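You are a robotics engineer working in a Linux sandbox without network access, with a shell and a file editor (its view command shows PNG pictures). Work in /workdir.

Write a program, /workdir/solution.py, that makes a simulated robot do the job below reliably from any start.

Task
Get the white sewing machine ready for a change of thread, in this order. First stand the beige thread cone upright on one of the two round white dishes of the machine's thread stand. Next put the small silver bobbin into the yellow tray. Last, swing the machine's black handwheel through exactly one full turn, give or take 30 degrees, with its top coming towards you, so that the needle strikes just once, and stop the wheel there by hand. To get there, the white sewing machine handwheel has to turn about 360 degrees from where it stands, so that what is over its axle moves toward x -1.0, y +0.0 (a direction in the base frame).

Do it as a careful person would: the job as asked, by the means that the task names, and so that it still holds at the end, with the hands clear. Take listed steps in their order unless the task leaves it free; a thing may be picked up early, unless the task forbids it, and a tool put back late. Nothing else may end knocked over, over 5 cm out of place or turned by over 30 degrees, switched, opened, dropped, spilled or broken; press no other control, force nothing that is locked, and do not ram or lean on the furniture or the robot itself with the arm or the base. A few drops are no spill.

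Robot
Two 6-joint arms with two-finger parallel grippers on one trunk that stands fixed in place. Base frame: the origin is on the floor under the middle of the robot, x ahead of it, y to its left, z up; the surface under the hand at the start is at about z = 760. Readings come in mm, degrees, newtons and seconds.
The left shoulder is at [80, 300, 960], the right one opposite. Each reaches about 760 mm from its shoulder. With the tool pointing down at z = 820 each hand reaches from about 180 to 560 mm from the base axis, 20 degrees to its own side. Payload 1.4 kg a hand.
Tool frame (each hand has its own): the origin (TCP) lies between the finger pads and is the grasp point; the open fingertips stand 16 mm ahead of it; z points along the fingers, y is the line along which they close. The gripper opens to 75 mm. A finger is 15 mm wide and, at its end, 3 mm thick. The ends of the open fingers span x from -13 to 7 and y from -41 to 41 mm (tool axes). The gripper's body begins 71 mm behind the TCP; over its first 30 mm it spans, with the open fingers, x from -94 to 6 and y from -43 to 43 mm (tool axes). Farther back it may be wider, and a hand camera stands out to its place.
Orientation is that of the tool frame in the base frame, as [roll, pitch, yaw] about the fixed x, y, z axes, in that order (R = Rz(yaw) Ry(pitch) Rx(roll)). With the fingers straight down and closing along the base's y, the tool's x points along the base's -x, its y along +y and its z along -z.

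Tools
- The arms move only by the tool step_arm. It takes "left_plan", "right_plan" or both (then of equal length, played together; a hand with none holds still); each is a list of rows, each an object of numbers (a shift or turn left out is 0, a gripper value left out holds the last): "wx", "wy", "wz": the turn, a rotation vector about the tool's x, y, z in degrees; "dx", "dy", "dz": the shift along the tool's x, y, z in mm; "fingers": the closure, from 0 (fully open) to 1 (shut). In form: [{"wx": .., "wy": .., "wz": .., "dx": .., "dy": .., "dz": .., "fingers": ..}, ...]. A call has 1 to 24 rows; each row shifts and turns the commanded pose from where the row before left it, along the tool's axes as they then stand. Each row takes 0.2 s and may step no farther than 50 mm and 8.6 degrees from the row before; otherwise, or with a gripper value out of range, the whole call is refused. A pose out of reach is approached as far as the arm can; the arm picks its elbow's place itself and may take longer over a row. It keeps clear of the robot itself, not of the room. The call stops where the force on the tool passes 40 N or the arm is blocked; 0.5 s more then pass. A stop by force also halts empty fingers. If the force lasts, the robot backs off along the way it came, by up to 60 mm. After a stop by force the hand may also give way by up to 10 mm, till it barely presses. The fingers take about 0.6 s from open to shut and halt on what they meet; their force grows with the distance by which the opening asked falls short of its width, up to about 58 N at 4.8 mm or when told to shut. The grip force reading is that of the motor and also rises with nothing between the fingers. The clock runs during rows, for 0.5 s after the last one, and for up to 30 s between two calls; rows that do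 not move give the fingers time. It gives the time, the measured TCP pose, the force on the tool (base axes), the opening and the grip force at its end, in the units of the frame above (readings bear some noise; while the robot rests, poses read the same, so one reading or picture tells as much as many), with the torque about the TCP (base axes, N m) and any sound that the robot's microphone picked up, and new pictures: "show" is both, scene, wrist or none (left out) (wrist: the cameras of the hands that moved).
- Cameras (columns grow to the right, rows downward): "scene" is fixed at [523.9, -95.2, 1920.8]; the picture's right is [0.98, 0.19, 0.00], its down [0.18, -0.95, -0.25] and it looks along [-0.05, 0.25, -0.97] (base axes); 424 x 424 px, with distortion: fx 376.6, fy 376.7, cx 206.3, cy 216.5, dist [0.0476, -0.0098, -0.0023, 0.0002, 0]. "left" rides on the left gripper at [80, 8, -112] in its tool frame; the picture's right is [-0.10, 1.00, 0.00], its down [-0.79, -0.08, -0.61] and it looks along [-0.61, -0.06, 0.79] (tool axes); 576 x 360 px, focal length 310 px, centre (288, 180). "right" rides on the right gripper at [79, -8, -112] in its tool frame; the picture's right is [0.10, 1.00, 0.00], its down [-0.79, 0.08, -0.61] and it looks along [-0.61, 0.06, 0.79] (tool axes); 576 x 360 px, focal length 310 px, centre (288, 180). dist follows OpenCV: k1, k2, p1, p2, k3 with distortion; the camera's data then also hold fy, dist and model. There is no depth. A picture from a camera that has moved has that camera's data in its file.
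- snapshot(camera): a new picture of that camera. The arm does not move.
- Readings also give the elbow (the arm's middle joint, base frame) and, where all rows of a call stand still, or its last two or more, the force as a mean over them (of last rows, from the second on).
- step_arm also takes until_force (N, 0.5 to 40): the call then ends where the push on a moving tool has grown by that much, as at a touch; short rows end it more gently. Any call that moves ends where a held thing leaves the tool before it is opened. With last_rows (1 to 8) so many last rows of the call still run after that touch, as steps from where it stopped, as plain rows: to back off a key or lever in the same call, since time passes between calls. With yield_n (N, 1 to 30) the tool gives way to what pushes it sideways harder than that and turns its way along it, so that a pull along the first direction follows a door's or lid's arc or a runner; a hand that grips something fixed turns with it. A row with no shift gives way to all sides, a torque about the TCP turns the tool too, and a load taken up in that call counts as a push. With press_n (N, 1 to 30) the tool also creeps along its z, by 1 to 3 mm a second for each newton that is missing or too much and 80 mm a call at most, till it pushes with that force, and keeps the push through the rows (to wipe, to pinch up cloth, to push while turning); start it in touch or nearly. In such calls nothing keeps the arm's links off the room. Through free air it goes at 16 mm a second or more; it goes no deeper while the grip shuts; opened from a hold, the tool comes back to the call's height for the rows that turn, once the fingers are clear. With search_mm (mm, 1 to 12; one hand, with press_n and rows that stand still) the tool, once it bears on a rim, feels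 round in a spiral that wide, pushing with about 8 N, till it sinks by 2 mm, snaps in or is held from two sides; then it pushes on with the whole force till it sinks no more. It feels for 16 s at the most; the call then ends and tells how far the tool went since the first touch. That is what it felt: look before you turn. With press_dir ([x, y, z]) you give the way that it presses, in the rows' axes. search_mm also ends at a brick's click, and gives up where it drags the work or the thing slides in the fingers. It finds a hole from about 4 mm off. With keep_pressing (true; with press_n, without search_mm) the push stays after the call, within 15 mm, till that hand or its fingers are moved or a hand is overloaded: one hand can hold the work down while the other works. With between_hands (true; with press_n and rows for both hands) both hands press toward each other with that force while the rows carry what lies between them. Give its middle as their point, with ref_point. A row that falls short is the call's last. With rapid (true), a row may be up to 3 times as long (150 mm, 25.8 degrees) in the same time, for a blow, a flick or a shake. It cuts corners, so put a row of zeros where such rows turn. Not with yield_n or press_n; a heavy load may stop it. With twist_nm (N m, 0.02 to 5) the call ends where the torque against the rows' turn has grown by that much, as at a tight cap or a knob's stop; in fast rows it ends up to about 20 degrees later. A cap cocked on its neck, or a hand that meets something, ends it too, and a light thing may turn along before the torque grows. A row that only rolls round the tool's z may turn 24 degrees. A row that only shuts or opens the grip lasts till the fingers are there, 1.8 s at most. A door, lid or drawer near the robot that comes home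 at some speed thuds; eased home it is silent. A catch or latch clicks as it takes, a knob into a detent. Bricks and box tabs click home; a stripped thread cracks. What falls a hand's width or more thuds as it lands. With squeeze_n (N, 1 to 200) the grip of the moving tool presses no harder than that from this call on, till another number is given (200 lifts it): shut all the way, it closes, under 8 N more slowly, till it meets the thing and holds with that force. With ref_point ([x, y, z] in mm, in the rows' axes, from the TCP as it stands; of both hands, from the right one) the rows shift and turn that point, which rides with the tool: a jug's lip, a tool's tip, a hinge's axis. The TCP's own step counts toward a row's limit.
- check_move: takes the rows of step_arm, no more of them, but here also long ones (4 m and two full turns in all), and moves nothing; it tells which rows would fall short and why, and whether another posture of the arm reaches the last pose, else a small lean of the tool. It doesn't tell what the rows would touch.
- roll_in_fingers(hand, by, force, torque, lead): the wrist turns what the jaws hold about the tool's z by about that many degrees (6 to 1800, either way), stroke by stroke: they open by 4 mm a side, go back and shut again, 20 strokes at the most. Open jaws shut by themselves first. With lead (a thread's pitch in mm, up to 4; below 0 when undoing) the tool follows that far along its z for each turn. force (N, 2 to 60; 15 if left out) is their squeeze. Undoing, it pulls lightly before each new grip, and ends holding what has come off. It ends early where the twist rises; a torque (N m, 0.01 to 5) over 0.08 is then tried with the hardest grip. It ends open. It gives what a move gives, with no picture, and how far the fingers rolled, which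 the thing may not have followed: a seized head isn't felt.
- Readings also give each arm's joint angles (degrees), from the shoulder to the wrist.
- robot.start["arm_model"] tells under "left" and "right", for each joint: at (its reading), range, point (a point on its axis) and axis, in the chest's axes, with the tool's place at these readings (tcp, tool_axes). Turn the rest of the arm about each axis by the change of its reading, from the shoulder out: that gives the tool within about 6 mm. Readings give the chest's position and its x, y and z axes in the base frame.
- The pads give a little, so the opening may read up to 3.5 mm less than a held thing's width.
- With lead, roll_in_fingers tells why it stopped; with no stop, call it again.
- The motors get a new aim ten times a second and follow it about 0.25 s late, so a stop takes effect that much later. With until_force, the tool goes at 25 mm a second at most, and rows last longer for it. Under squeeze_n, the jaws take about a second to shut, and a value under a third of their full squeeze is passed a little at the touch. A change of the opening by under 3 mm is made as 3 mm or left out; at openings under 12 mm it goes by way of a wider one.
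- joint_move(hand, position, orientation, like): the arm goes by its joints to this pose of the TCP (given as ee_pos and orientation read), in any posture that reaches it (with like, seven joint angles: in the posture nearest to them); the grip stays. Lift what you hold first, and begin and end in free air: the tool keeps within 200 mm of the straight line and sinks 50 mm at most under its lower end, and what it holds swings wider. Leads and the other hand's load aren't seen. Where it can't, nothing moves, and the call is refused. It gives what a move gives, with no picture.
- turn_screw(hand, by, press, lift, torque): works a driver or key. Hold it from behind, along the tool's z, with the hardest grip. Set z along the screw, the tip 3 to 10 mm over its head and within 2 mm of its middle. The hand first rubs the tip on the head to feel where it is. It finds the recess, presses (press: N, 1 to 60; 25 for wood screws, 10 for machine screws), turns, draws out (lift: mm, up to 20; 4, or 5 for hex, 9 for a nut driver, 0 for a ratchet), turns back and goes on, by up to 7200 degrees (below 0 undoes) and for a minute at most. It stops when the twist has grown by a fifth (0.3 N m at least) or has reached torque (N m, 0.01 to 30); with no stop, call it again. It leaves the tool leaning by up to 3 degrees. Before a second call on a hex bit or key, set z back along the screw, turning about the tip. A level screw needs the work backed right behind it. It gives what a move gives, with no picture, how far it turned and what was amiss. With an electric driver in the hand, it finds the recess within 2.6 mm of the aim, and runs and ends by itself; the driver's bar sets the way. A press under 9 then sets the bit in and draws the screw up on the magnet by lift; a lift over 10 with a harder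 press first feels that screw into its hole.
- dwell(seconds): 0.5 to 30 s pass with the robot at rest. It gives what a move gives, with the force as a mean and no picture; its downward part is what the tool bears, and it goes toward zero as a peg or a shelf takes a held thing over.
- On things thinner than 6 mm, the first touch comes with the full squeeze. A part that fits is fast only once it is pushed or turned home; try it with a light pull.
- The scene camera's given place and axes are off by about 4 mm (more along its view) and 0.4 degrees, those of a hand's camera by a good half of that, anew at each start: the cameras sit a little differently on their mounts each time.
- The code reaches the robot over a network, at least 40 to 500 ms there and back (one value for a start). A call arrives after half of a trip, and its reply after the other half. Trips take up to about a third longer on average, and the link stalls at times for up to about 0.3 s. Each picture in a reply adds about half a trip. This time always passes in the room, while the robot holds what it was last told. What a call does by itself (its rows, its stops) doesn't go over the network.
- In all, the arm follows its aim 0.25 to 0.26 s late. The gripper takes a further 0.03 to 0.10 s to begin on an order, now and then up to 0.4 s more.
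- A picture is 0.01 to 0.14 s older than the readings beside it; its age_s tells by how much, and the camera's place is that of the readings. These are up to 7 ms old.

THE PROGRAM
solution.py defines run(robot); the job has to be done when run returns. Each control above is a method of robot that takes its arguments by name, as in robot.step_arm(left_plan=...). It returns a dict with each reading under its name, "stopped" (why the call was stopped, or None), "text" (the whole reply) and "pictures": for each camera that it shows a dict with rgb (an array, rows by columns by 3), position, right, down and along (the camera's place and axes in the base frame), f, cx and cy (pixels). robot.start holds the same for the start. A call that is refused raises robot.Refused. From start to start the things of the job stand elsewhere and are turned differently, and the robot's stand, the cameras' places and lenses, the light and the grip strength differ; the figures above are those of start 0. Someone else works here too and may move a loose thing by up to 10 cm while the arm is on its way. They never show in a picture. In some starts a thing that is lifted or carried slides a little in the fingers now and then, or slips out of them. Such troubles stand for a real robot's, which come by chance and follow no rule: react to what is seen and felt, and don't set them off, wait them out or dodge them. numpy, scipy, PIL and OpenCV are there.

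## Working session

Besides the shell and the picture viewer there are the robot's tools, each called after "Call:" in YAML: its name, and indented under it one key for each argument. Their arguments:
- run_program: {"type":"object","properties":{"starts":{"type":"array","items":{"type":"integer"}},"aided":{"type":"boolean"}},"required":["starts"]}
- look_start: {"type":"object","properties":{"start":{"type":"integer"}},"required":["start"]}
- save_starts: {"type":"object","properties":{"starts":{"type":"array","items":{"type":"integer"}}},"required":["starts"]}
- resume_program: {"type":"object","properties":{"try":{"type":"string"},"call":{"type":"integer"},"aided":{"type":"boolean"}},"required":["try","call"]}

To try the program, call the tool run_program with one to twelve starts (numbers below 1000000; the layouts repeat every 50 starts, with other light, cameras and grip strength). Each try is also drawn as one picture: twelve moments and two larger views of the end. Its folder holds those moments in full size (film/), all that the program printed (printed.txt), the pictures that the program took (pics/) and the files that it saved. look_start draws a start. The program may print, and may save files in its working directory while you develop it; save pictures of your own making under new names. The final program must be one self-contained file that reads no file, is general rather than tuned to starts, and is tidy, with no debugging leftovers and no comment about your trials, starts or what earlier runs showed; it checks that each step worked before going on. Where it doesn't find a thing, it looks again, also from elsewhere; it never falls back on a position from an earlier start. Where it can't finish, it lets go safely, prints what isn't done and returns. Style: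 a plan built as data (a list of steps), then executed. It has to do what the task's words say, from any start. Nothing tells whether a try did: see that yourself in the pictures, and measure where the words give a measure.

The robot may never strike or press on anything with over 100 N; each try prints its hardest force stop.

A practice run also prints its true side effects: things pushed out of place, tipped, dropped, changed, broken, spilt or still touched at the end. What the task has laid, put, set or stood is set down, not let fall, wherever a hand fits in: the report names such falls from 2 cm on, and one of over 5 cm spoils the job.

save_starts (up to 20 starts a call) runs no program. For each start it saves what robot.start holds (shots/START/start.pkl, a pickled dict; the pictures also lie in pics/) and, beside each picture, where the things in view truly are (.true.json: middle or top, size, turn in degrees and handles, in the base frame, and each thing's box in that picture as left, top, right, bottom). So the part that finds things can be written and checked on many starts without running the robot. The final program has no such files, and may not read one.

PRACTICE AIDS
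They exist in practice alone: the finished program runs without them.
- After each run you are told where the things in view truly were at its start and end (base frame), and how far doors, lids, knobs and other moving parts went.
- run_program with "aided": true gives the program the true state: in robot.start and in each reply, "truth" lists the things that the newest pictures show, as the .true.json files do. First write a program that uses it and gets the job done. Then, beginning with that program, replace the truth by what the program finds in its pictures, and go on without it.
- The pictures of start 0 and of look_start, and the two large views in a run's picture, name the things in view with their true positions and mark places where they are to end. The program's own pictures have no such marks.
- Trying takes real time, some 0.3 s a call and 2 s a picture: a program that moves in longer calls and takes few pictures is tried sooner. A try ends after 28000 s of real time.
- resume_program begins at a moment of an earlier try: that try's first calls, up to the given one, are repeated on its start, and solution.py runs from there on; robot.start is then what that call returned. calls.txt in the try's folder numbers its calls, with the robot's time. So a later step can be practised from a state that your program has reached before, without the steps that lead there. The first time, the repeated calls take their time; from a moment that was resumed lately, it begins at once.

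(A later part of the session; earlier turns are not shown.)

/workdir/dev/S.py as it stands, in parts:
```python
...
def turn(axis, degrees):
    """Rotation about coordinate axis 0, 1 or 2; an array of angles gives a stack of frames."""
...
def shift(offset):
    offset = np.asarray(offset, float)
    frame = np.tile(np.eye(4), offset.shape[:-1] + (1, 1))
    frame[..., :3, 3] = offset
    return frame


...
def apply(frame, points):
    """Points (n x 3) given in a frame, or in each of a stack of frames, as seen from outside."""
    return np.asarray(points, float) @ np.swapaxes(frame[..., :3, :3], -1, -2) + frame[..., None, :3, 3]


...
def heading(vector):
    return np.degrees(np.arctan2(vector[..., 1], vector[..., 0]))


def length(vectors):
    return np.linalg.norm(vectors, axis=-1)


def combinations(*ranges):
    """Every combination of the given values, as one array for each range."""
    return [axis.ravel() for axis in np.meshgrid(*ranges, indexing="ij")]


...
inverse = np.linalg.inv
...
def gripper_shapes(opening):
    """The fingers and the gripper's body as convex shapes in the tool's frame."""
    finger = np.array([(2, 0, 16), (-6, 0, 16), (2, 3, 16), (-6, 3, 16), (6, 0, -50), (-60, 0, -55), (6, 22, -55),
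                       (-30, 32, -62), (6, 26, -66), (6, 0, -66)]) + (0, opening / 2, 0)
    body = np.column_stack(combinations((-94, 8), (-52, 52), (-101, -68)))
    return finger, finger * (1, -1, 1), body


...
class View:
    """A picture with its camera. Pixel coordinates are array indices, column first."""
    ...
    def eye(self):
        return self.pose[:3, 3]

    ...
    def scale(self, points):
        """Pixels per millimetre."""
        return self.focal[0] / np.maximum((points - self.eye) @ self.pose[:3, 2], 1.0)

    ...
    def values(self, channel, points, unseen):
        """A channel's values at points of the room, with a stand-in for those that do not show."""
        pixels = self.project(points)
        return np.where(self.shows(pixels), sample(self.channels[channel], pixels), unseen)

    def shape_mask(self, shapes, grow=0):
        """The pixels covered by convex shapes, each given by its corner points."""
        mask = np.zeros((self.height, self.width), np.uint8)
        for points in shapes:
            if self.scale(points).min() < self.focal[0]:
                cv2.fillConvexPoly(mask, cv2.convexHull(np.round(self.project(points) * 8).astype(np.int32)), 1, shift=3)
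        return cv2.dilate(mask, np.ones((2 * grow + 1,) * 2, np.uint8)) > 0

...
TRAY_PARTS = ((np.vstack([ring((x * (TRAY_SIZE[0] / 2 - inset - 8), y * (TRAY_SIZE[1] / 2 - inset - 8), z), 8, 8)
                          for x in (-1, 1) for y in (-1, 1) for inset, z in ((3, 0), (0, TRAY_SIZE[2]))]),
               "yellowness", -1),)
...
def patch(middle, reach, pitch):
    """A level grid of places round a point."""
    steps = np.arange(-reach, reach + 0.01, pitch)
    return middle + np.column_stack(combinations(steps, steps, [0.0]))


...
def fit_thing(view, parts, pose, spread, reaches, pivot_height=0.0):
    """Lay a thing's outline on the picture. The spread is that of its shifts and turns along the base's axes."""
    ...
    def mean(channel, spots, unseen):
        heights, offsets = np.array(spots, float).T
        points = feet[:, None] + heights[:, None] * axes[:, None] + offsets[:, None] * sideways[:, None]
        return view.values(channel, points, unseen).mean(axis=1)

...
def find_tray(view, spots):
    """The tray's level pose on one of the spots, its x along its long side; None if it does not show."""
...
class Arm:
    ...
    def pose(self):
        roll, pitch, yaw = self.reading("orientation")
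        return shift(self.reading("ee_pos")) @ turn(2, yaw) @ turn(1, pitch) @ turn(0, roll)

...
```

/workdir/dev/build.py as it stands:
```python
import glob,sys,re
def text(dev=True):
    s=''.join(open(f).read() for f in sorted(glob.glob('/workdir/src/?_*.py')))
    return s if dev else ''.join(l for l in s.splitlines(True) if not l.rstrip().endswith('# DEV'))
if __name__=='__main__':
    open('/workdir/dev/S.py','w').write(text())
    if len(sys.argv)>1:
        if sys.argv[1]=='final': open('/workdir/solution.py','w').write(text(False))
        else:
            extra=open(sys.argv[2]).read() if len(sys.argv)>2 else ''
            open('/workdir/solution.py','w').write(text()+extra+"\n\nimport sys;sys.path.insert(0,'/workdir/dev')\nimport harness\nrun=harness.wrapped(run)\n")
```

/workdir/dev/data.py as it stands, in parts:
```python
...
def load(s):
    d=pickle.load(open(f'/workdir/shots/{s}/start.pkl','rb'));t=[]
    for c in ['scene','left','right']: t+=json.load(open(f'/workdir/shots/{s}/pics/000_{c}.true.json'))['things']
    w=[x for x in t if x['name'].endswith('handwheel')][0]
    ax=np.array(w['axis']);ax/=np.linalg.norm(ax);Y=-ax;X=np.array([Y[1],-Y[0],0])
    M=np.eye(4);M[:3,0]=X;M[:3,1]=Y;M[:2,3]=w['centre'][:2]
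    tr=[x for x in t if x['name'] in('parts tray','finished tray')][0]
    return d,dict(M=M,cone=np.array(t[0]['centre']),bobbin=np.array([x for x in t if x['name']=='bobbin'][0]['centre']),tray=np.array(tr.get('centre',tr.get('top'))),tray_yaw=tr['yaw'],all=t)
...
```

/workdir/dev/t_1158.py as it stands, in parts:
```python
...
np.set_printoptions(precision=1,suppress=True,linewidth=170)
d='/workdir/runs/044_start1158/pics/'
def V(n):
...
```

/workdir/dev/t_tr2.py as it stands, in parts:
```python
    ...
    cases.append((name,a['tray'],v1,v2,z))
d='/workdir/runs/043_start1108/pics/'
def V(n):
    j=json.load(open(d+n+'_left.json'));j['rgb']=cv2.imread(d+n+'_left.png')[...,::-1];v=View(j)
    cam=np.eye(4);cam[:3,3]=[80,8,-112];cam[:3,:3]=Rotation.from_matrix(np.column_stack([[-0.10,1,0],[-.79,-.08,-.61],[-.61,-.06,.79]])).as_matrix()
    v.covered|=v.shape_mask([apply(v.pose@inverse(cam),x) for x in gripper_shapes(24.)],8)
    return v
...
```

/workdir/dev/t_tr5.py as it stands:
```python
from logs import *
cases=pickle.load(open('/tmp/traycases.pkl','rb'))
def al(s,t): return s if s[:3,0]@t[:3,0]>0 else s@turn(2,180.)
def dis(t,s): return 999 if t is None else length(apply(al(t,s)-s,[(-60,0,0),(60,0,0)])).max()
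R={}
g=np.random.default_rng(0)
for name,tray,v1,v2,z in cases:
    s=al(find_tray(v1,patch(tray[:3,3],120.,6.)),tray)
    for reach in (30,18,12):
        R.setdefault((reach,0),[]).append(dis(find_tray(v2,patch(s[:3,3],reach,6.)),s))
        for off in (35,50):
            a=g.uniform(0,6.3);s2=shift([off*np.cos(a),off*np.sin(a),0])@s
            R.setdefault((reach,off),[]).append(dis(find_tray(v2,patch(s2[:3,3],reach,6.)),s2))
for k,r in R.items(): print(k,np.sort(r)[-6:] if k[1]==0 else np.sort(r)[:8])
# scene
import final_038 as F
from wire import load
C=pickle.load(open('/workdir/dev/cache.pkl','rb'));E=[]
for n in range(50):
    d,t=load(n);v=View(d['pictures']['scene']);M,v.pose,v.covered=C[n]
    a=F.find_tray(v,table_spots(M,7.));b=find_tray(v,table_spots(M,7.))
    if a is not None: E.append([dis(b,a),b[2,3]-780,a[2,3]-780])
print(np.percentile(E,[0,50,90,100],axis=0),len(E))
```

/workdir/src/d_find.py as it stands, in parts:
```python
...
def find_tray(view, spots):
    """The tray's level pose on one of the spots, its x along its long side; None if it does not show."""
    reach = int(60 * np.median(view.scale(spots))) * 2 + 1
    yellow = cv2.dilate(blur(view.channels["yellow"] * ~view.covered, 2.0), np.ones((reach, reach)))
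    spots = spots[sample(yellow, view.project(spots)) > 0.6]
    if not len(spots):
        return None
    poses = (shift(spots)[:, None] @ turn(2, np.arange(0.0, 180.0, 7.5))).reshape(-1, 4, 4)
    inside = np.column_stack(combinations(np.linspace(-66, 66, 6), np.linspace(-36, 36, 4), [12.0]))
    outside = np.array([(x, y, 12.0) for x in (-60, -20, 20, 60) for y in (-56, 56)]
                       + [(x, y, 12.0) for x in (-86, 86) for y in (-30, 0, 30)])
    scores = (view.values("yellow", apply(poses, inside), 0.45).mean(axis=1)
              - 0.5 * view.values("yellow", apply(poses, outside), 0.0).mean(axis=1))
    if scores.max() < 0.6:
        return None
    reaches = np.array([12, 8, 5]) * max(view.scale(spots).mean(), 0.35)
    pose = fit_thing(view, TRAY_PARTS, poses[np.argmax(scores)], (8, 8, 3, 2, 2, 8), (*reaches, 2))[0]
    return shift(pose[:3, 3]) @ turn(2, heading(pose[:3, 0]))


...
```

View /workdir/dev/a.png

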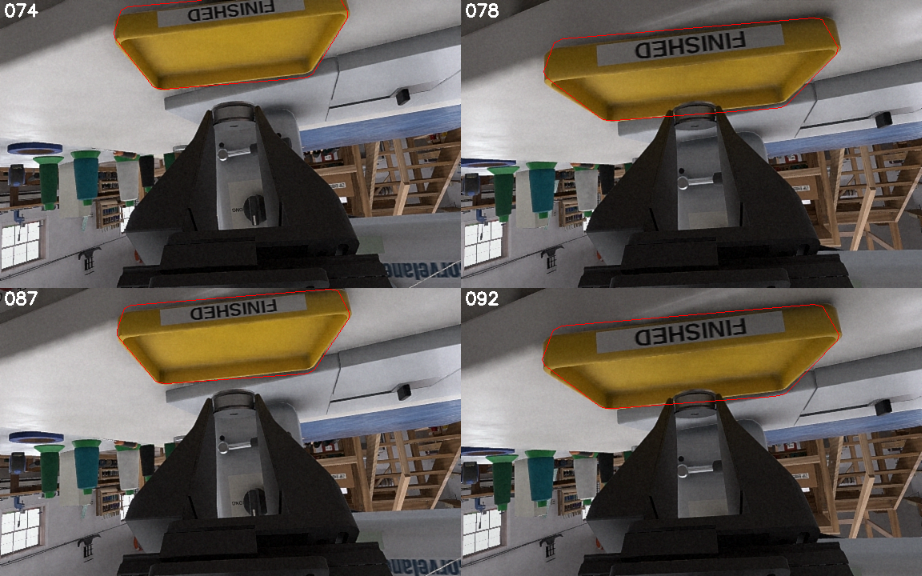

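```bash
cd /workdir && cat > dev/t_1158b.py <<'EOF'
import sys,json,pickle,copy,numpy as np,cv2
sys.path.insert(0,'/workdir/dev')
from S import *
import S
np.set_printoptions(precision=1,suppress=True,linewidth=170)
def V(d,n,fix,op):
    j=json.load(open(d+n+'_left.json'));j['rgb']=cv2.imread(d+n+'_left.png')[...,::-1];v=View(j)
    cam=np.eye(4);cam[:3,3]=[80,8,-112];cam[:3,:3]=Rotation.from_matrix(np.column_stack([[-0.10,1,0],[-.79,-.08,-.61],[-.61,-.06,.79]])).as_matrix()
    tool=v.pose@inverse(cam);v.pose=v.pose@shift(fix)
    v.covered|=v.shape_mask([apply(tool,x) for x in gripper_shapes(op)],8)
    return v
def coarse(view,spots):
    poses = (shift(spots)[:, None] @ turn(2, np.arange(0.0, 180.0, 7.5))).reshape(-1, 4, 4)
    inside = np.column_stack(combinations(np.linspace(-66, 66, 6), np.linspace(-36, 36, 4), [12.0]))
    outside = np.array([(x, y, 12.0) for x in (-60, -20, 20, 60) for y in (-56, 56)]+ [(x, y, 12.0) for x in (-86, 86) for y in (-30, 0, 30)])
    scores = (view.values("yellow", apply(poses, inside), 0.45).mean(axis=1)- 0.5 * view.values("yellow", apply(poses, outside), 0.0).mean(axis=1))
    return poses[np.argmax(scores)],scores.max()
g=np.random.default_rng(0)
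for d,a,b in [('/workdir/runs/044_start1158/pics/',*p) for p in (('074','078'),('087','092'))]+[('/workdir/runs/043_start1108/pics/',*p) for p in (('076','079'),('104','109'))]:
    out=[]
    for k in range(14):
        fix=np.append(g.uniform(-4,4,2),0);op=g.uniform(22,26)
        tray=shift([630,168,780]+g.uniform(-3,3,3)*(1,1,.3))@turn(2,28)
        s=find_tray(V(d,a,fix,op),patch(tray[:3,3],120,6.0));v=V(d,b,fix,op);t=find_tray(v,patch(s[:3,3],18,6.0))
        e=999 if t is None else length(apply(t-s,[(-60,0,0),(60,0,0)])).max()
        u,q=fit_thing(v,TRAY_PARTS,s,(8,8,3,2,2,8),(*(np.array([12,8,5])*v.scale(s[:3,3])),2))
        c,sc=coarse(v,patch(s[:3,3],18,6.0))
        out.append((e,length(apply(u-s,[(-60,0,0),(60,0,0)])).max(),100*q,length((c-s)[:3,3]),100*sc))
    print(a);print(np.round(out).astype(int).T)
EOF
python dev/t_1158b.py
```

```text
074
[[ 6  6  6  6  6  6 26  6  6  6  6 25 25  6]
 [ 6  6  6  6  6  6  6  6  6  6  6  6  6  6]
 [84 83 81 83 82 82 83 83 82 84 84 83 83 83]
 [13 13 13 13 13 13 19 13 13 13 13 19 19 13]
 [85 86 85 85 85 85 85 85 85 85 85 85 85 85]]
087
[[ 5  5 21  5  5  5  5  5  5  5  5  5  5 25]
 [ 5  5  5  5  5  5  5  5  5  5  5  5  5  5]
 [84 84 83 85 84 83 84 85 84 85 84 85 85 84]
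 [13 13 13 13 13 13 13 13 13 13 13 13 13 19]
 [86 84 85 84 86 86 86 86 86 86 85 86 86 85]]
076
[[ 5  5  5  5 34  5  5  5  5  6  5  5  5  5]
 [ 6  6  6  6 33  6  6  6  6  6  6  6  6  6]
 [83 83 83 83 82 83 82 83 83 82 83 83 83 83]
 [13 13 13 13 18 13 13 19 19 19 19 19 13 13]
 [85 86 83 83 75 85 83 82 84 82 83 82 82 84]]
104
[[ 5  5  6 25  5  5 32 25  5  5  5 25  5 34]
 [ 6  6  6  6  6  6 31  6  6  6  6  6  6 34]
 [83 84 85 84 83 83 83 85 83 82 83 84 83 83]
 [13 13 13 22 13 13 18 22 13 13 13 22 13 13]
 [88 86 83 85 86 87 83 84 87 85 86 84 85 83]]
```

```bash
cd /workdir && python - <<'EOF'
s=open('src/d_find.py').read()
old='''    reaches = np.array([12, 8, 5]) * max(view.scale(spots).mean(), 0.35)
    pose = fit_thing(view, TRAY_PARTS, poses[np.argmax(scores)], (8, 8, 3, 2, 2, 8), (*reaches, 2))[0]
    return shift(pose[:3, 3]) @ turn(2, heading(pose[:3, 0]))
'''
new='''    pose, reaches = poses[np.argmax(scores)], np.array([12, 8, 5]) * max(view.scale(spots).mean(), 0.35)
    nearer = (view.eye - pose[:3, 3]) * (1, 1, 0) / length(view.eye - pose[:3, 3])  # a flat view tells the distance badly
    fits = [fit_thing(view, TRAY_PARTS, shift(by * nearer) @ pose, (8, 8, 3, 2, 2, 8), (*reaches, 2)) for by in (0, 15, -15)]
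    pose = max(fits, key=lambda fit: fit[1])[0]
    return shift(pose[:3, 3]) @ turn(2, heading(pose[:3, 0]))
'''
assert old in s
open('src/d_find.py','w').write(s.replace(old,new))
EOF
python dev/build.py && python dev/t_1158b.py | awk 'NR%6==1||NR%6==2' && python dev/t_tr5.py
```

```text
074
[[ 6  6  6  6  6  6  6  6  6  6  6  6  6  6]
087
[[ 5  5  5  5  5  5  5  5  5  5  5  5  5  5]
076
[[ 5  5  5  5 15  5  5  5  5  6  5  6  5  5]
104
[[ 5  5  6  5  5  5  3  6  5  6  5  6  5  6]
(30, 0) [5.3 5.5 5.6 5.9 5.9 7. ]
(30, 35) [30.6 30.7 31.  31.5 31.7 31.7 32.2 32.8]
(30, 50) [32.2 32.9 33.5 42.6 43.1 44.5 44.5 44.7]
(18, 0) [5.3 5.5 5.6 5.9 5.9 7. ]
(18, 35) [ 8.5 24.1 24.3 26.1 27.6 30.7 31.4 31.6]
(18, 50) [23.7 24.9 27.3 29.2 32.9 33.2 33.5 34.2]
(12, 0) [5.3 5.3 5.5 5.6 5.9 7. ]
(12, 35) [13.4 14.6 18.3 19.7 20.1 21.6 21.7 29. ]
(12, 50) [24.4 24.9 27.1 30.5 33.5 34.6 35.1 41.3]
[[ 0.  -0.7 -1.2]
 [ 0.2  0.6  0.7]
 [ 0.7  1.5  1.7]
 [ 9.3  4.   3.1]] 50
```

```bash
cd /workdir && python dev/build.py final && cp solution.py dev/final_045.py && rm -rf dev/src_v6 && cp -r src dev/src_v6 && python -c "import ast;ast.parse(open('solution.py').read())" && grep -c "DEV\|harness\|truth" solution.py
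```

```text
0
```

Call:
run_program:
  starts: [1208,1207,1209,1210,1211,1212,1214,1217,1218,1219,1220,1223]

```text
start 1208: the program ran to its end; ended at 289 s after 174 calls; force stops 0; side effects: none; picture: runs/045_start1208/film.png
truly, at the start (base frame, mm): thread cone middle [636.0, -85.0, 853.0], turned -117.0 degrees; white sewing machine thread stand top [739.0, -343.0, 966.0], turned -135.0 degrees; bobbin middle [542.0, -103.0, 785.0], turned -1.0 degrees; finished tray top [630.0, 168.0, 783.0], turned -152.0 degrees; white sewing machine handwheel middle [697.0, -60.0, 1005.0], turned to -0.0 degrees (shut 0.0, open 360.0); thread cone middle [290.0, -247.0, 845.0], turned 132.0 degrees; seam tape roll middle [403.0, -375.0, 766.0], turned 45.0 degrees; oil can middle [283.0, -425.0, 853.0], turned 85.0 degrees; thread cone middle [495.0, -495.0, 833.0], turned -18.0 degrees; cross screwdriver middle [569.0, -449.0, 772.0], turned 135.0 degrees; thread cone middle [396.0, -566.0, 833.0], turned 136.0 degrees; parts tray middle [630.0, 168.0, 789.0], turned -152.0 degrees; white sewing machine table power switch middle [456.0, 67.0, 685.0], turned to 0.0 degrees (shut 0.0, open 90.0); notepad middle [127.0, -467.0, 764.0], turned 55.0 degrees; thread cone middle [615.0, -615.0, 845.0], turned 172.0 degrees; white sewing machine reverse lever middle [711.0, 64.0, 855.0], turned to 0.0 degrees (shut 0.0, open 30.0)
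truly, at the end (base frame, mm): thread cone middle [678.0, -408.0, 1039.0], turned -120.0 degrees; white sewing machine thread stand top [739.0, -343.0, 966.0], turned -135.0 degrees; bobbin middle [631.0, 176.0, 789.0], turned -20.0 degrees; finished tray top [630.0, 167.0, 783.0], turned -152.0 degrees; white sewing machine handwheel middle [697.0, -60.0, 1005.0], turned to 368.3 degrees (shut 0.0, open 360.0); thread cone middle [290.0, -247.0, 845.0], turned 132.0 degrees; oil can middle [283.0, -425.0, 853.0], turned 85.0 degrees; seam tape roll middle [403.0, -375.0, 766.0], turned 45.0 degrees; notepad middle [127.0, -467.0, 764.0], turned 55.0 degrees; thread cone middle [396.0, -566.0, 833.0], turned 136.0 degrees; thread cone middle [495.0, -495.0, 833.0], turned -18.0 degrees; cross screwdriver middle [569.0, -449.0, 772.0], turned 135.0 degrees; tape measure middle [290.0, -700.0, 793.0], turned 75.0 degrees
truly, parts that move: white sewing machine handwheel turns from 0 (shut) to 360 (open) degrees: -0 at the start, -0 to 368.3 on the way, 368.3 at the end; white sewing machine table power switch turns from 0 (shut) to 90 (open) degrees: 0 at the start, 0 to 0 on the way, 0 at the end; white sewing machine reverse lever turns from 0 (shut) to 30 (open) degrees: 0 at the start, 0 to 0 on the way, 0 at the end; white sewing machine stitch dial turns from 0 (shut) to 180 (open) degrees: 90 at the start, 90 to 90 on the way, 90 at the end; white sewing machine foot lifter turns from 0 (shut) to 60 (open) degrees: -0 at the start, -0 to -0 on the way, -0 at the end; white sewing machine bobbin cover slides from 0 (shut) to 70 (open) mm: 0 at the start, 0 to 0 on the way, 0 at the end
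stand the cone on a dish: stopped in row 12 (right hand): the held thing left the tool; the commanded pose is now the measured one
Done.

start 1207: the program ran to its end; ended at 236 s after 156 calls; force stops 0; side effects: none; picture: runs/045_start1207/film.png
truly, at the start (base frame, mm): thread cone middle [559.0, -127.0, 853.0], turned 92.0 degrees; white sewing machine thread stand top [715.0, -70.0, 966.0], turned -90.0 degrees; bobbin middle [321.0, -71.0, 785.0], turned -71.0 degrees; finished tray top [277.0, 146.0, 783.0], turned -89.0 degrees; white sewing machine handwheel middle [485.0, 101.0, 1005.0], turned to -0.0 degrees (shut 0.0, open 360.0); thread cone middle [330.0, -320.0, 845.0], turned 177.0 degrees; oil can middle [450.0, -450.0, 853.0], turned 130.0 degrees; seam tape roll middle [500.0, -330.0, 766.0], turned 90.0 degrees; white sewing machine bobbin cover middle [485.0, 403.0, 799.0], slid to 0.0 (shut 0.0, open 70.0); white sewing machine reverse lever middle [407.0, 198.0, 855.0], turned to 0.0 degrees (shut 0.0, open 30.0); white sewing machine stitch dial middle [415.0, 185.0, 930.0], turned to 90.0 degrees (shut 0.0, open 180.0); white sewing machine foot lifter middle [446.0, 565.0, 912.0], turned to -0.0 degrees (shut 0.0, open 60.0); parts tray middle [277.0, 146.0, 789.0], turned -89.0 degrees; thread cone middle [650.0, -350.0, 833.0], turned 27.0 degrees; thread cone middle [630.0, -470.0, 833.0], turned -179.0 degrees; cross screwdriver middle [670.0, -265.0, 772.0], turned -180.0 degrees
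truly, at the end (base frame, mm): thread cone middle [715.0, -151.0, 1039.0], turned 122.0 degrees; white sewing machine thread stand top [715.0, -70.0, 966.0], turned -90.0 degrees; bobbin middle [271.0, 157.0, 789.0], turned -80.0 degrees; finished tray top [274.0, 152.0, 783.0], turned -89.0 degrees; white sewing machine handwheel middle [485.0, 101.0, 1005.0], turned to 357.6 degrees (shut 0.0, open 360.0); thread cone middle [330.0, -320.0, 845.0], turned 177.0 degrees; oil can middle [450.0, -450.0, 853.0], turned 130.0 degrees; white sewing machine foot lifter middle [446.0, 565.0, 912.0], turned to -0.0 degrees (shut 0.0, open 60.0); seam tape roll middle [500.0, -330.0, 766.0], turned 90.0 degrees; notepad middle [370.0, -590.0, 764.0], turned 100.0 degrees; white sewing machine stitch dial middle [415.0, 185.0, 930.0], turned to 90.0 degrees (shut 0.0, open 180.0); white sewing machine bobbin cover middle [485.0, 403.0, 799.0], slid to 0.0 (shut 0.0, open 70.0); white sewing machine reverse lever middle [407.0, 198.0, 855.0], turned to 0.0 degrees (shut 0.0, open 30.0); parts tray middle [274.0, 152.0, 789.0], turned -89.0 degrees; thread cone middle [650.0, -350.0, 833.0], turned 27.0 degrees; thread cone middle [630.0, -470.0, 833.0], turned -179.0 degrees
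truly, parts that move: white sewing machine handwheel turns from 0 (shut) to 360 (open) degrees: -0 at the start, -0 to 357.6 on the way, 357.6 at the end; white sewing machine bobbin cover slides from 0 (shut) to 70 (open) mm: 0 at the start, 0 to 0 on the way, 0 at the end; white sewing machine reverse lever turns from 0 (shut) to 30 (open) degrees: 0 at the start, 0 to 0 on the way, 0 at the end; white sewing machine stitch dial turns from 0 (shut) to 180 (open) degrees: 90 at the start, 90 to 90 on the way, 90 at the end; white sewing machine foot lifter turns from 0 (shut) to 60 (open) degrees: -0 at the start, -0 to -0 on the way, -0 at the end; white sewing machine table power switch turns from 0 (shut) to 90 (open) degrees: 0 at the start, 0 to 0 on the way, 0 at the end; white sewing machine presser foot slides from 0 (shut) to 18 (open) mm: -0 at the start, -0 to -0 on the way, -0 at the end
pick up the bobbin: stopped in row 6 (right hand): the held thing left the tool; the commanded pose is now the measured one
Done.

start 1209: the program ran to its end; ended at 212 s after 132 calls; force stops 0; side effects: none; picture: runs/045_start1209/film.png
truly, at the start (base frame, mm): thread cone middle [595.0, 8.0, 853.0], turned 39.0 degrees; white sewing machine thread stand top [765.0, -120.0, 966.0], turned -90.0 degrees; bobbin middle [333.0, -103.0, 785.0], turned 13.0 degrees; finished tray top [331.0, 97.0, 783.0], turned -69.0 degrees; white sewing machine handwheel middle [535.0, 51.0, 1005.0], turned to -0.0 degrees (shut 0.0, open 360.0); seam tape roll middle [550.0, -380.0, 766.0], turned 90.0 degrees; thread cone middle [380.0, -370.0, 845.0], turned 177.0 degrees; oil can middle [500.0, -500.0, 853.0], turned 130.0 degrees; white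 sewing machine reverse lever middle [457.0, 148.0, 855.0], turned to 0.0 degrees (shut 0.0, open 30.0); parts tray middle [331.0, 97.0, 789.0], turned -69.0 degrees; thread cone middle [700.0, -400.0, 833.0], turned 27.0 degrees; white sewing machine stitch dial middle [465.0, 135.0, 930.0], turned to 90.0 degrees (shut 0.0, open 180.0); white sewing machine bobbin cover middle [535.0, 353.0, 799.0], slid to 0.0 (shut 0.0, open 70.0); cross screwdriver middle [720.0, -315.0, 772.0], turned -180.0 degrees; thread cone middle [680.0, -520.0, 833.0], turned -179.0 degrees; notepad middle [420.0, -640.0, 764.0], turned 100.0 degrees
truly, at the end (base frame, mm): thread cone middle [765.0, -208.0, 1039.0], turned -21.0 degrees; white sewing machine thread stand top [765.0, -120.0, 966.0], turned -90.0 degrees; bobbin middle [332.0, 95.0, 789.0], turned 84.0 degrees; finished tray top [332.0, 90.0, 783.0], turned -69.0 degrees; white sewing machine handwheel middle [535.0, 51.0, 1005.0], turned to 356.9 degrees (shut 0.0, open 360.0); thread cone middle [380.0, -370.0, 845.0], turned 177.0 degrees; oil can middle [500.0, -500.0, 853.0], turned 130.0 degrees; white sewing machine presser foot middle [543.0, 460.0, 831.0], slid to -0.0 (shut 0.0, open 18.0); white sewing machine stitch dial middle [465.0, 135.0, 930.0], turned to 90.0 degrees (shut 0.0, open 180.0); white sewing machine bobbin cover middle [535.0, 353.0, 799.0], slid to 0.0 (shut 0.0, open 70.0); seam tape roll middle [550.0, -380.0, 766.0], turned 90.0 degrees; white sewing machine reverse lever middle [457.0, 148.0, 855.0], turned to 0.0 degrees (shut 0.0, open 30.0); parts tray middle [332.0, 90.0, 789.0], turned -69.0 degrees; notepad middle [420.0, -640.0, 764.0], turned 100.0 degrees
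truly, parts that move: white sewing machine handwheel turns from 0 (shut) to 360 (open) degrees: -0 at the start, -0 to 356.9 on the way, 356.9 at the end; white sewing machine reverse lever turns from 0 (shut) to 30 (open) degrees: 0 at the start, 0 to 0 on the way, 0 at the end; white sewing machine stitch dial turns from 0 (shut) to 180 (open) degrees: 90 at the start, 90 to 90 on the way, 90 at the end; white sewing machine bobbin cover slides from 0 (shut) to 70 (open) mm: 0 at the start, 0 to 0 on the way, 0 at the end; white sewing machine presser foot slides from 0 (shut) to 18 (open) mm: -0 at the start, -0 to -0 on the way, -0 at the end
Done.

start 1210: the program ran to its end; ended at 219 s after 150 calls; force stops 0; side effects: none; picture: runs/045_start1210/film.png
truly, at the start (base frame, mm): thread cone middle [615.0, -115.0, 853.0], turned 38.0 degrees; white sewing machine thread stand top [765.0, -120.0, 966.0], turned -90.0 degrees; bobbin middle [411.0, -34.0, 785.0], turned -111.0 degrees; finished tray top [330.0, 55.0, 783.0], turned -88.0 degrees; white sewing machine handwheel middle [535.0, 51.0, 1005.0], turned to -0.0 degrees (shut 0.0, open 360.0); thread cone middle [380.0, -370.0, 845.0], turned 177.0 degrees; seam tape roll middle [550.0, -380.0, 766.0], turned 90.0 degrees; oil can middle [500.0, -500.0, 853.0], turned 130.0 degrees; white sewing machine reverse lever middle [457.0, 148.0, 855.0], turned to 0.0 degrees (shut 0.0, open 30.0); white sewing machine stitch dial middle [465.0, 135.0, 930.0], turned to 90.0 degrees (shut 0.0, open 180.0); thread cone middle [700.0, -400.0, 833.0], turned 27.0 degrees; white sewing machine bobbin cover middle [535.0, 353.0, 799.0], slid to 0.0 (shut 0.0, open 70.0); cross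 screwdriver middle [720.0, -315.0, 772.0], turned -180.0 degrees; parts tray middle [330.0, 55.0, 789.0], turned -88.0 degrees; white sewing machine foot lifter middle [496.0, 515.0, 912.0], turned to -0.0 degrees (shut 0.0, open 60.0); thread cone middle [680.0, -520.0, 833.0], turned -179.0 degrees
truly, at the end (base frame, mm): thread cone middle [763.0, -205.0, 1039.0], turned 28.0 degrees; white sewing machine thread stand top [765.0, -120.0, 966.0], turned -90.0 degrees; bobbin middle [332.0, 47.0, 789.0], turned -87.0 degrees; finished tray top [329.0, 49.0, 783.0], turned -88.0 degrees; white sewing machine handwheel middle [535.0, 51.0, 1005.0], turned to 364.0 degrees (shut 0.0, open 360.0); thread cone middle [380.0, -370.0, 845.0], turned 177.0 degrees; oil can middle [500.0, -500.0, 853.0], turned 130.0 degrees; white sewing machine foot lifter middle [496.0, 515.0, 912.0], turned to -0.0 degrees (shut 0.0, open 60.0); seam tape roll middle [550.0, -380.0, 766.0], turned 90.0 degrees; notepad middle [420.0, -640.0, 764.0], turned 100.0 degrees
truly, parts that move: white sewing machine handwheel turns from 0 (shut) to 360 (open) degrees: -0 at the start, -0 to 364 on the way, 364 at the end; white sewing machine reverse lever turns from 0 (shut) to 30 (open) degrees: 0 at the start, 0 to 0 on the way, 0 at the end; white sewing machine stitch dial turns from 0 (shut) to 180 (open) degrees: 90 at the start, 90 to 90 on the way, 90 at the end; white sewing machine bobbin cover slides from 0 (shut) to 70 (open) mm: 0 at the start, 0 to 0 on the way, 0 at the end; white sewing machine foot lifter turns from 0 (shut) to 60 (open) degrees: -0 at the start, -0 to -0 on the way, -0 at the end; white sewing machine table power switch turns from 0 (shut) to 90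 (open) degrees: 0 at the start, 0 to 0 on the way, 0 at the end
Done.

start 1211: the program ran to its end; ended at 228 s after 163 calls; force stops 0; side effects: none; picture: runs/045_start1211/film.png
truly, at the start (base frame, mm): thread cone middle [562.0, -196.0, 853.0], turned -153.0 degrees; white sewing machine thread stand top [765.0, -120.0, 966.0], turned -90.0 degrees; bobbin middle [431.0, -83.0, 785.0], turned -180.0 degrees; finished tray top [329.0, 68.0, 783.0], turned -77.0 degrees; white sewing machine handwheel middle [535.0, 51.0, 1005.0], turned to -0.0 degrees (shut 0.0, open 360.0); thread cone middle [380.0, -370.0, 845.0], turned 177.0 degrees; seam tape roll middle [550.0, -380.0, 766.0], turned 90.0 degrees; oil can middle [500.0, -500.0, 853.0], turned 130.0 degrees; white sewing machine reverse lever middle [457.0, 148.0, 855.0], turned to 0.0 degrees (shut 0.0, open 30.0); white sewing machine stitch dial middle [465.0, 135.0, 930.0], turned to 90.0 degrees (shut 0.0, open 180.0); thread cone middle [700.0, -400.0, 833.0], turned 27.0 degrees; cross screwdriver middle [720.0, -315.0, 772.0], turned -180.0 degrees; white sewing machine bobbin cover middle [535.0, 353.0, 799.0], slid to 0.0 (shut 0.0, open 70.0); parts tray middle [329.0, 68.0, 789.0], turned -77.0 degrees; white sewing machine foot lifter middle [496.0, 515.0, 912.0], turned to -0.0 degrees (shut 0.0, open 60.0); thread cone middle [680.0, -520.0, 833.0], turned -179.0 degrees
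truly, at the end (base frame, mm): thread cone middle [764.0, -204.0, 1039.0], turned -133.0 degrees; white sewing machine thread stand top [765.0, -120.0, 966.0], turned -90.0 degrees; bobbin middle [330.0, 79.0, 789.0], turned 169.0 degrees; finished tray top [326.0, 73.0, 783.0], turned -78.0 degrees; white sewing machine handwheel middle [535.0, 51.0, 1005.0], turned to 359.8 degrees (shut 0.0, open 360.0); thread cone middle [380.0, -370.0, 845.0], turned 177.0 degrees; white sewing machine foot lifter middle [496.0, 515.0, 912.0], turned to -0.0 degrees (shut 0.0, open 60.0); oil can middle [500.0, -500.0, 853.0], turned 130.0 degrees; white sewing machine presser foot middle [543.0, 460.0, 831.0], slid to -0.0 (shut 0.0, open 18.0); seam tape roll middle [550.0, -380.0, 766.0], turned 90.0 degrees; white sewing machine stitch dial middle [465.0, 135.0, 930.0], turned to 90.0 degrees (shut 0.0, open 180.0); white sewing machine bobbin cover middle [535.0, 353.0, 799.0], slid to 0.0 (shut 0.0, open 70.0); white sewing machine reverse lever middle [457.0, 148.0, 855.0], turned to 0.0 degrees (shut 0.0, open 30.0); notepad middle [420.0, -640.0, 764.0], turned 100.0 degrees; parts tray middle [326.0, 73.0, 789.0], turned -78.0 degrees
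truly, parts that move: white sewing machine handwheel turns from 0 (shut) to 360 (open) degrees: -0 at the start, -0 to 359.8 on the way, 359.8 at the end; white sewing machine reverse lever turns from 0 (shut) to 30 (open) degrees: 0 at the start, 0 to 0 on the way, 0 at the end; white sewing machine stitch dial turns from 0 (shut) to 180 (open) degrees: 90 at the start, 90 to 90 on the way, 90 at the end; white sewing machine bobbin cover slides from 0 (shut) to 70 (open) mm: 0 at the start, 0 to 0 on the way, 0 at the end; white sewing machine foot lifter turns from 0 (shut) to 60 (open) degrees: -0 at the start, -0 to -0 on the way, -0 at the end; white sewing machine presser foot slides from 0 (shut) to 18 (open) mm: -0 at the start, -0 to -0 on the way, -0 at the end; white sewing machine table power switch turns from 0 (shut) to 90 (open) degrees: 0 at the start, 0 to 0 on the way, 0 at the end
Done.

start 1212: the program ran to its end; ended at 243 s after 133 calls; force stops 0; side effects: none; picture: runs/045_start1212/film.png
truly, at the start (base frame, mm): thread cone middle [455.0, 7.0, 853.0], turned -163.0 degrees; white sewing machine thread stand top [715.0, -70.0, 966.0], turned -90.0 degrees; bobbin middle [299.0, -60.0, 785.0], turned 170.0 degrees; finished tray top [281.0, 226.0, 783.0], turned 114.0 degrees; white sewing machine handwheel middle [485.0, 101.0, 1005.0], turned to -0.0 degrees (shut 0.0, open 360.0); thread cone middle [330.0, -320.0, 845.0], turned 177.0 degrees; oil can middle [450.0, -450.0, 853.0], turned 130.0 degrees; seam tape roll middle [500.0, -330.0, 766.0], turned 90.0 degrees; parts tray middle [281.0, 226.0, 789.0], turned 114.0 degrees; white sewing machine bobbin cover middle [485.0, 403.0, 799.0],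 slid to 0.0 (shut 0.0, open 70.0); white sewing machine reverse lever middle [407.0, 198.0, 855.0], turned to 0.0 degrees (shut 0.0, open 30.0); white sewing machine stitch dial middle [415.0, 185.0, 930.0], turned to 90.0 degrees (shut 0.0, open 180.0); white sewing machine foot lifter middle [446.0, 565.0, 912.0], turned to -0.0 degrees (shut 0.0, open 60.0); white sewing machine presser foot middle [493.0, 510.0, 831.0], slid to -0.0 (shut 0.0, open 18.0); thread cone middle [650.0, -350.0, 833.0], turned 27.0 degrees; thread cone middle [630.0, -470.0, 833.0], turned -179.0 degrees
truly, at the end (base frame, mm): thread cone middle [715.0, -152.0, 1039.0], turned 177.0 degrees; white sewing machine thread stand top [715.0, -70.0, 966.0], turned -90.0 degrees; bobbin middle [289.0, 227.0, 789.0], turned 100.0 degrees; finished tray top [284.0, 225.0, 783.0], turned 113.0 degrees; white sewing machine handwheel middle [485.0, 101.0, 1005.0], turned to 357.6 degrees (shut 0.0, open 360.0); thread cone middle [330.0, -320.0, 845.0], turned 177.0 degrees; white sewing machine foot lifter middle [446.0, 565.0, 912.0], turned to -0.0 degrees (shut 0.0, open 60.0); oil can middle [450.0, -450.0, 853.0], turned 130.0 degrees; white sewing machine stitch dial middle [415.0, 185.0, 930.0], turned to 90.0 degrees (shut 0.0, open 180.0); parts tray middle [284.0, 225.0, 789.0], turned 113.0 degrees; white sewing machine reverse lever middle [407.0, 198.0, 855.0], turned to 0.0 degrees (shut 0.0, open 30.0); white sewing machine bobbin cover middle [485.0, 403.0, 799.0], slid to 0.0 (shut 0.0, open 70.0); white sewing machine presser foot middle [493.0, 510.0, 831.0], slid to -0.0 (shut 0.0, open 18.0); seam tape roll middle [500.0, -330.0, 766.0], turned 90.0 degrees; notepad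 middle [370.0, -590.0, 764.0], turned 100.0 degrees; thread cone middle [650.0, -350.0, 833.0], turned 27.0 degrees
truly, parts that move: white sewing machine handwheel turns from 0 (shut) to 360 (open) degrees: -0 at the start, -0 to 357.6 on the way, 357.6 at the end; white sewing machine bobbin cover slides from 0 (shut) to 70 (open) mm: 0 at the start, 0 to 0 on the way, 0 at the end; white sewing machine reverse lever turns from 0 (shut) to 30 (open) degrees: 0 at the start, 0 to 0 on the way, 0 at the end; white sewing machine stitch dial turns from 0 (shut) to 180 (open) degrees: 90 at the start, 90 to 90 on the way, 90 at the end; white sewing machine foot lifter turns from 0 (shut) to 60 (open) degrees: -0 at the start, -0 to -0 on the way, -0 at the end; white sewing machine presser foot slides from 0 (shut) to 18 (open) mm: -0 at the start, -0 to -0 on the way, -0 at the end; white sewing machine table power switch turns from 0 (shut) to 90 (open) degrees: 0 at the start, 0 to 0 on the way, 0 at the end
Done.

start 1214: the program ran to its end; ended at 213 s after 131 calls; force stops 0; side effects: none; picture: runs/045_start1214/film.png
truly, at the start (base frame, mm): thread cone middle [477.0, -87.0, 853.0], turned 73.0 degrees; white sewing machine thread stand top [715.0, -70.0, 966.0], turned -90.0 degrees; bobbin middle [359.0, -59.0, 785.0], turned -52.0 degrees; finished tray top [258.0, 112.0, 783.0], turned -90.0 degrees; white sewing machine handwheel middle [485.0, 101.0, 1005.0], turned to -0.0 degrees (shut 0.0, open 360.0); thread cone middle [330.0, -320.0, 845.0], turned 177.0 degrees; oil can middle [450.0, -450.0, 853.0], turned 130.0 degrees; seam tape roll middle [500.0, -330.0, 766.0], turned 90.0 degrees; white sewing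 machine reverse lever middle [407.0, 198.0, 855.0], turned to 0.0 degrees (shut 0.0, open 30.0); white sewing machine bobbin cover middle [485.0, 403.0, 799.0], slid to 0.0 (shut 0.0, open 70.0); white sewing machine stitch dial middle [415.0, 185.0, 930.0], turned to 90.0 degrees (shut 0.0, open 180.0); white sewing machine foot lifter middle [446.0, 565.0, 912.0], turned to -0.0 degrees (shut 0.0, open 60.0); thread cone middle [650.0, -350.0, 833.0], turned 27.0 degrees; parts tray middle [258.0, 112.0, 789.0], turned -90.0 degrees; thread cone middle [630.0, -470.0, 833.0], turned -179.0 degrees; cross screwdriver middle [670.0, -265.0, 772.0], turned -180.0 degrees
truly, at the end (base frame, mm): thread cone middle [721.0, -141.0, 1039.0], turned 118.0 degrees; white sewing machine thread stand top [715.0, -70.0, 966.0], turned -90.0 degrees; bobbin middle [265.0, 99.0, 789.0], turned -31.0 degrees; finished tray top [254.0, 106.0, 783.0], turned -90.0 degrees; white sewing machine handwheel middle [485.0, 101.0, 1005.0], turned to 358.1 degrees (shut 0.0, open 360.0); thread cone middle [330.0, -320.0, 845.0], turned 177.0 degrees; white sewing machine stitch dial middle [415.0, 185.0, 930.0], turned to 90.0 degrees (shut 0.0, open 180.0); white sewing machine reverse lever middle [407.0, 198.0, 855.0], turned to 0.0 degrees (shut 0.0, open 30.0); oil can middle [450.0, -450.0, 853.0], turned 130.0 degrees; white sewing machine foot lifter middle [446.0, 565.0, 912.0], turned to -0.0 degrees (shut 0.0, open 60.0); parts tray middle [254.0, 106.0, 789.0], turned -90.0 degrees; seam tape roll middle [500.0, -330.0, 766.0], turned 90.0 degrees; notepad middle [370.0, -590.0, 764.0], turned 100.0 degrees; thread cone middle [650.0, -350.0, 833.0], turned 27.0 degrees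; thread cone middle [630.0, -470.0, 833.0], turned -179.0 degrees
truly, parts that move: white sewing machine handwheel turns from 0 (shut) to 360 (open) degrees: -0 at the start, -0 to 358.1 on the way, 358.1 at the end; white sewing machine reverse lever turns from 0 (shut) to 30 (open) degrees: 0 at the start, 0 to 0 on the way, 0 at the end; white sewing machine bobbin cover slides from 0 (shut) to 70 (open) mm: 0 at the start, 0 to 0 on the way, 0 at the end; white sewing machine stitch dial turns from 0 (shut) to 180 (open) degrees: 90 at the start, 90 to 90 on the way, 90 at the end; white sewing machine foot lifter turns from 0 (shut) to 60 (open) degrees: -0 at the start, -0 to -0 on the way, -0 at the end; white sewing machine table power switch turns from 0 (shut) to 90 (open) degrees: 0 at the start, 0 to 0 on the way, 0 at the end
Done.

start 1217: the program ran to its end; ended at 106 s after 72 calls; force stops 0; side effects: cone tipped; picture: runs/045_start1217/film.png
truly, at the start (base frame, mm): thread cone middle [618.0, 9.0, 853.0], turned 139.0 degrees; white sewing machine thread stand top [765.0, -120.0, 966.0], turned -90.0 degrees; bobbin middle [357.0, -157.0, 785.0], turned 175.0 degrees; finished tray top [353.0, 72.0, 783.0], turned 88.0 degrees; white sewing machine handwheel middle [535.0, 51.0, 1005.0], turned to -0.0 degrees (shut 0.0, open 360.0); thread cone middle [380.0, -370.0, 845.0], turned 177.0 degrees; seam tape roll middle [550.0, -380.0, 766.0], turned 90.0 degrees; oil can middle [500.0, -500.0, 853.0], turned 130.0 degrees; white sewing machine reverse lever middle [457.0, 148.0, 855.0], turned to 0.0 degrees (shut 0.0, open 30.0); thread cone middle [700.0, -400.0, 833.0], turned 27.0 degrees; white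 sewing machine bobbin cover middle [535.0, 353.0, 799.0], slid to 0.0 (shut 0.0, open 70.0); parts tray middle [353.0, 72.0, 789.0], turned 88.0 degrees; cross screwdriver middle [720.0, -315.0, 772.0], turned -180.0 degrees; thread cone middle [680.0, -520.0, 833.0], turned -179.0 degrees; notepad middle [420.0, -640.0, 764.0], turned 100.0 degrees; thread cone middle [870.0, -400.0, 845.0], turned -143.0 degrees
truly, at the end (base frame, mm): thread cone middle [615.0, -110.0, 807.0], turned -175.0 degrees; white sewing machine thread stand top [765.0, -120.0, 966.0], turned -90.0 degrees; bobbin middle [357.0, -157.0, 785.0], turned 175.0 degrees; finished tray top [353.0, 72.0, 783.0], turned 88.0 degrees; white sewing machine handwheel middle [535.0, 51.0, 1005.0], turned to -0.0 degrees (shut 0.0, open 360.0); thread cone middle [380.0, -370.0, 845.0], turned 177.0 degrees; white sewing machine reverse lever middle [457.0, 148.0, 855.0], turned to 0.0 degrees (shut 0.0, open 30.0); oil can middle [500.0, -500.0, 853.0], turned 130.0 degrees; white sewing machine bobbin cover middle [535.0, 353.0, 799.0], slid to 0.0 (shut 0.0, open 70.0); parts tray middle [353.0, 72.0, 789.0], turned 88.0 degrees; seam tape roll middle [550.0, -380.0, 766.0], turned 90.0 degrees; notepad middle [420.0, -640.0, 764.0], turned 100.0 degrees
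truly, parts that move: white sewing machine handwheel turns from 0 (shut) to 360 (open) degrees: -0 at the start, -0 to -0 on the way, -0 at the end; white sewing machine reverse lever turns from 0 (shut) to 30 (open) degrees: 0 at the start, 0 to 0 on the way, 0 at the end; white sewing machine bobbin cover slides from 0 (shut) to 70 (open) mm: 0 at the start, 0 to 0 on the way, 0 at the end; white sewing machine stitch dial turns from 0 (shut) to 180 (open) degrees: 90 at the start, 90 to 90 on the way, 90 at the end
pick up the thread cone: stopped in row 5 (right hand): the held thing left the tool; the commanded pose is now the measured one
pick up the thread cone: neither arm reaches the cone
pick up the thread cone: neither arm reaches the cone
pick up the thread cone: neither arm reaches the cone
pick up the thread cone: neither arm reaches the cone
pick up the thread cone: neither arm reaches the cone
pick up the thread cone: neither arm reaches the cone
pick up the thread cone: neither arm reaches the cone
pick up the thread cone: neither arm reaches the cone
pick up the thread cone: neither arm reaches the cone
Not done: pick up the thread cone; stand the cone on a dish; pick up the bobbin; lay the bobbin in the tray; turn the handwheel once

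start 1218: the program ran to its end; ended at 275 s after 182 calls; force stops 0; side effects: none; picture: runs/045_start1218/film.png
truly, at the start (base frame, mm): thread cone middle [548.0, -143.0, 853.0], turned 108.0 degrees; white sewing machine thread stand top [715.0, -70.0, 966.0], turned -90.0 degrees; bobbin middle [268.0, -102.0, 785.0], turned -29.0 degrees; finished tray top [290.0, 130.0, 783.0], turned 90.0 degrees; white sewing machine handwheel middle [485.0, 101.0, 1005.0], turned to -0.0 degrees (shut 0.0, open 360.0); thread cone middle [330.0, -320.0, 845.0], turned 177.0 degrees; oil can middle [450.0, -450.0, 853.0], turned 130.0 degrees; seam tape roll middle [500.0, -330.0, 766.0], turned 90.0 degrees; white sewing machine bobbin cover middle [485.0, 403.0, 799.0], slid to 0.0 (shut 0.0, open 70.0); white sewing machine reverse lever middle [407.0, 198.0, 855.0], turned to 0.0 degrees (shut 0.0, open 30.0); white sewing machine stitch dial middle [415.0, 185.0, 930.0], turned to 90.0 degrees (shut 0.0, open 180.0); thread cone middle [650.0, -350.0, 833.0], turned 27.0 degrees; parts tray middle [290.0, 130.0, 789.0], turned 90.0 degrees; thread cone middle [630.0, -470.0, 833.0], turned -179.0 degrees; cross screwdriver middle [670.0, -265.0, 772.0], turned -180.0 degrees; notepad middle [370.0, -590.0, 764.0], turned 100.0 degrees
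truly, at the end (base frame, mm): thread cone middle [716.0, -148.0, 1039.0], turned 127.0 degrees; white sewing machine thread stand top [715.0, -70.0, 966.0], turned -90.0 degrees; bobbin middle [291.0, 143.0, 789.0], turned -31.0 degrees; finished tray top [290.0, 130.0, 783.0], turned 90.0 degrees; white sewing machine handwheel middle [485.0, 101.0, 1005.0], turned to 359.0 degrees (shut 0.0, open 360.0); thread cone middle [330.0, -320.0, 845.0], turned 177.0 degrees; oil can middle [450.0, -450.0, 853.0], turned 130.0 degrees; white sewing machine stitch dial middle [415.0, 185.0, 930.0], turned to 90.0 degrees (shut 0.0, open 180.0); white sewing machine reverse lever middle [407.0, 198.0, 855.0], turned to 0.0 degrees (shut 0.0, open 30.0); white sewing machine bobbin cover middle [485.0, 403.0, 799.0], slid to 0.0 (shut 0.0, open 70.0); seam tape roll middle [500.0, -330.0, 766.0], turned 90.0 degrees; parts tray middle [290.0, 130.0, 789.0], turned 90.0 degrees; notepad middle [370.0, -590.0, 764.0], turned 100.0 degrees; thread cone middle [650.0, -350.0, 833.0], turned 27.0 degrees; thread cone middle [630.0, -470.0, 833.0], turned -179.0 degrees
truly, parts that move: white sewing machine handwheel turns from 0 (shut) to 360 (open) degrees: -0 at the start, -0 to 359 on the way, 359 at the end; white sewing machine bobbin cover slides from 0 (shut) to 70 (open) mm: 0 at the start, 0 to 0 on the way, 0 at the end; white sewing machine reverse lever turns from 0 (shut) to 30 (open) degrees: 0 at the start, 0 to 0 on the way, 0 at the end; white sewing machine stitch dial turns from 0 (shut) to 180 (open) degrees: 90 at the start, 90 to 90 on the way, 90 at the end; white sewing machine table power switch turns from 0 (shut) to 90 (open) degrees: 0 at the start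, 0 to 0 on the way, 0 at the end; white sewing machine presser foot slides from 0 (shut) to 18 (open) mm: -0 at the start, -0 to -0 on the way, -0 at the end
pick up the bobbin: the bobbin is not where it seemed to be
Done.

start 1219: the program ran to its end; ended at 203 s after 138 calls; force stops 0; side effects: none; picture: runs/045_start1219/film.png
truly, at the start (base frame, mm): thread cone middle [531.0, -115.0, 853.0], turned 61.0 degrees; white sewing machine thread stand top [765.0, -120.0, 966.0], turned -90.0 degrees; bobbin middle [374.0, -102.0, 785.0], turned 11.0 degrees; finished tray top [340.0, 80.0, 783.0], turned 90.0 degrees; white sewing machine handwheel middle [535.0, 51.0, 1005.0], turned to -0.0 degrees (shut 0.0, open 360.0); seam tape roll middle [550.0, -380.0, 766.0], turned 90.0 degrees; thread cone middle [380.0, -370.0, 845.0], turned 177.0 degrees; oil can middle [500.0, -500.0, 853.0], turned 130.0 degrees; white sewing machine reverse lever middle [457.0, 148.0, 855.0], turned to 0.0 degrees (shut 0.0, open 30.0); white sewing machine stitch dial middle [465.0, 135.0, 930.0], turned to 90.0 degrees (shut 0.0, open 180.0); thread cone middle [700.0, -400.0, 833.0], turned 27.0 degrees; parts tray middle [340.0, 80.0, 789.0], turned 90.0 degrees; white sewing machine bobbin cover middle [535.0, 353.0, 799.0], slid to 0.0 (shut 0.0, open 70.0); cross screwdriver middle [720.0, -315.0, 772.0], turned -180.0 degrees; thread cone middle [680.0, -520.0, 833.0], turned -179.0 degrees; notepad middle [420.0, -640.0, 764.0], turned 100.0 degrees
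truly, at the end (base frame, mm): thread cone middle [759.0, -203.0, 1039.0], turned 51.0 degrees; white sewing machine thread stand top [765.0, -120.0, 966.0], turned -90.0 degrees; bobbin middle [350.0, 75.0, 789.0], turned 62.0 degrees; finished tray top [340.0, 80.0, 783.0], turned 90.0 degrees; white sewing machine handwheel middle [535.0, 51.0, 1005.0], turned to 359.7 degrees (shut 0.0, open 360.0); thread cone middle [380.0, -370.0, 845.0], turned 177.0 degrees; white sewing machine stitch dial middle [465.0, 135.0, 930.0], turned to 90.0 degrees (shut 0.0, open 180.0); white sewing machine reverse lever middle [457.0, 148.0, 855.0], turned to 0.0 degrees (shut 0.0, open 30.0); oil can middle [500.0, -500.0, 853.0], turned 130.0 degrees; white sewing machine bobbin cover middle [535.0, 353.0, 799.0], slid to 0.0 (shut 0.0, open 70.0); parts tray middle [340.0, 80.0, 789.0], turned 90.0 degrees; seam tape roll middle [550.0, -380.0, 766.0], turned 90.0 degrees; notepad middle [420.0, -640.0, 764.0], turned 100.0 degrees
truly, parts that move: white sewing machine handwheel turns from 0 (shut) to 360 (open) degrees: -0 at the start, -0.3 to 359.7 on the way, 359.7 at the end; white sewing machine reverse lever turns from 0 (shut) to 30 (open) degrees: 0 at the start, 0 to 0 on the way, 0 at the end; white sewing machine stitch dial turns from 0 (shut) to 180 (open) degrees: 90 at the start, 90 to 90 on the way, 90 at the end; white sewing machine bobbin cover slides from 0 (shut) to 70 (open) mm: 0 at the start, 0 to 0 on the way, 0 at the end; white sewing machine table power switch turns from 0 (shut) to 90 (open) degrees: 0 at the start, 0 to 0 on the way, 0 at the end
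Done.

start 1220: the program ran to its end; ended at 232 s after 137 calls; force stops 0; side effects: none; picture: runs/045_start1220/film.png
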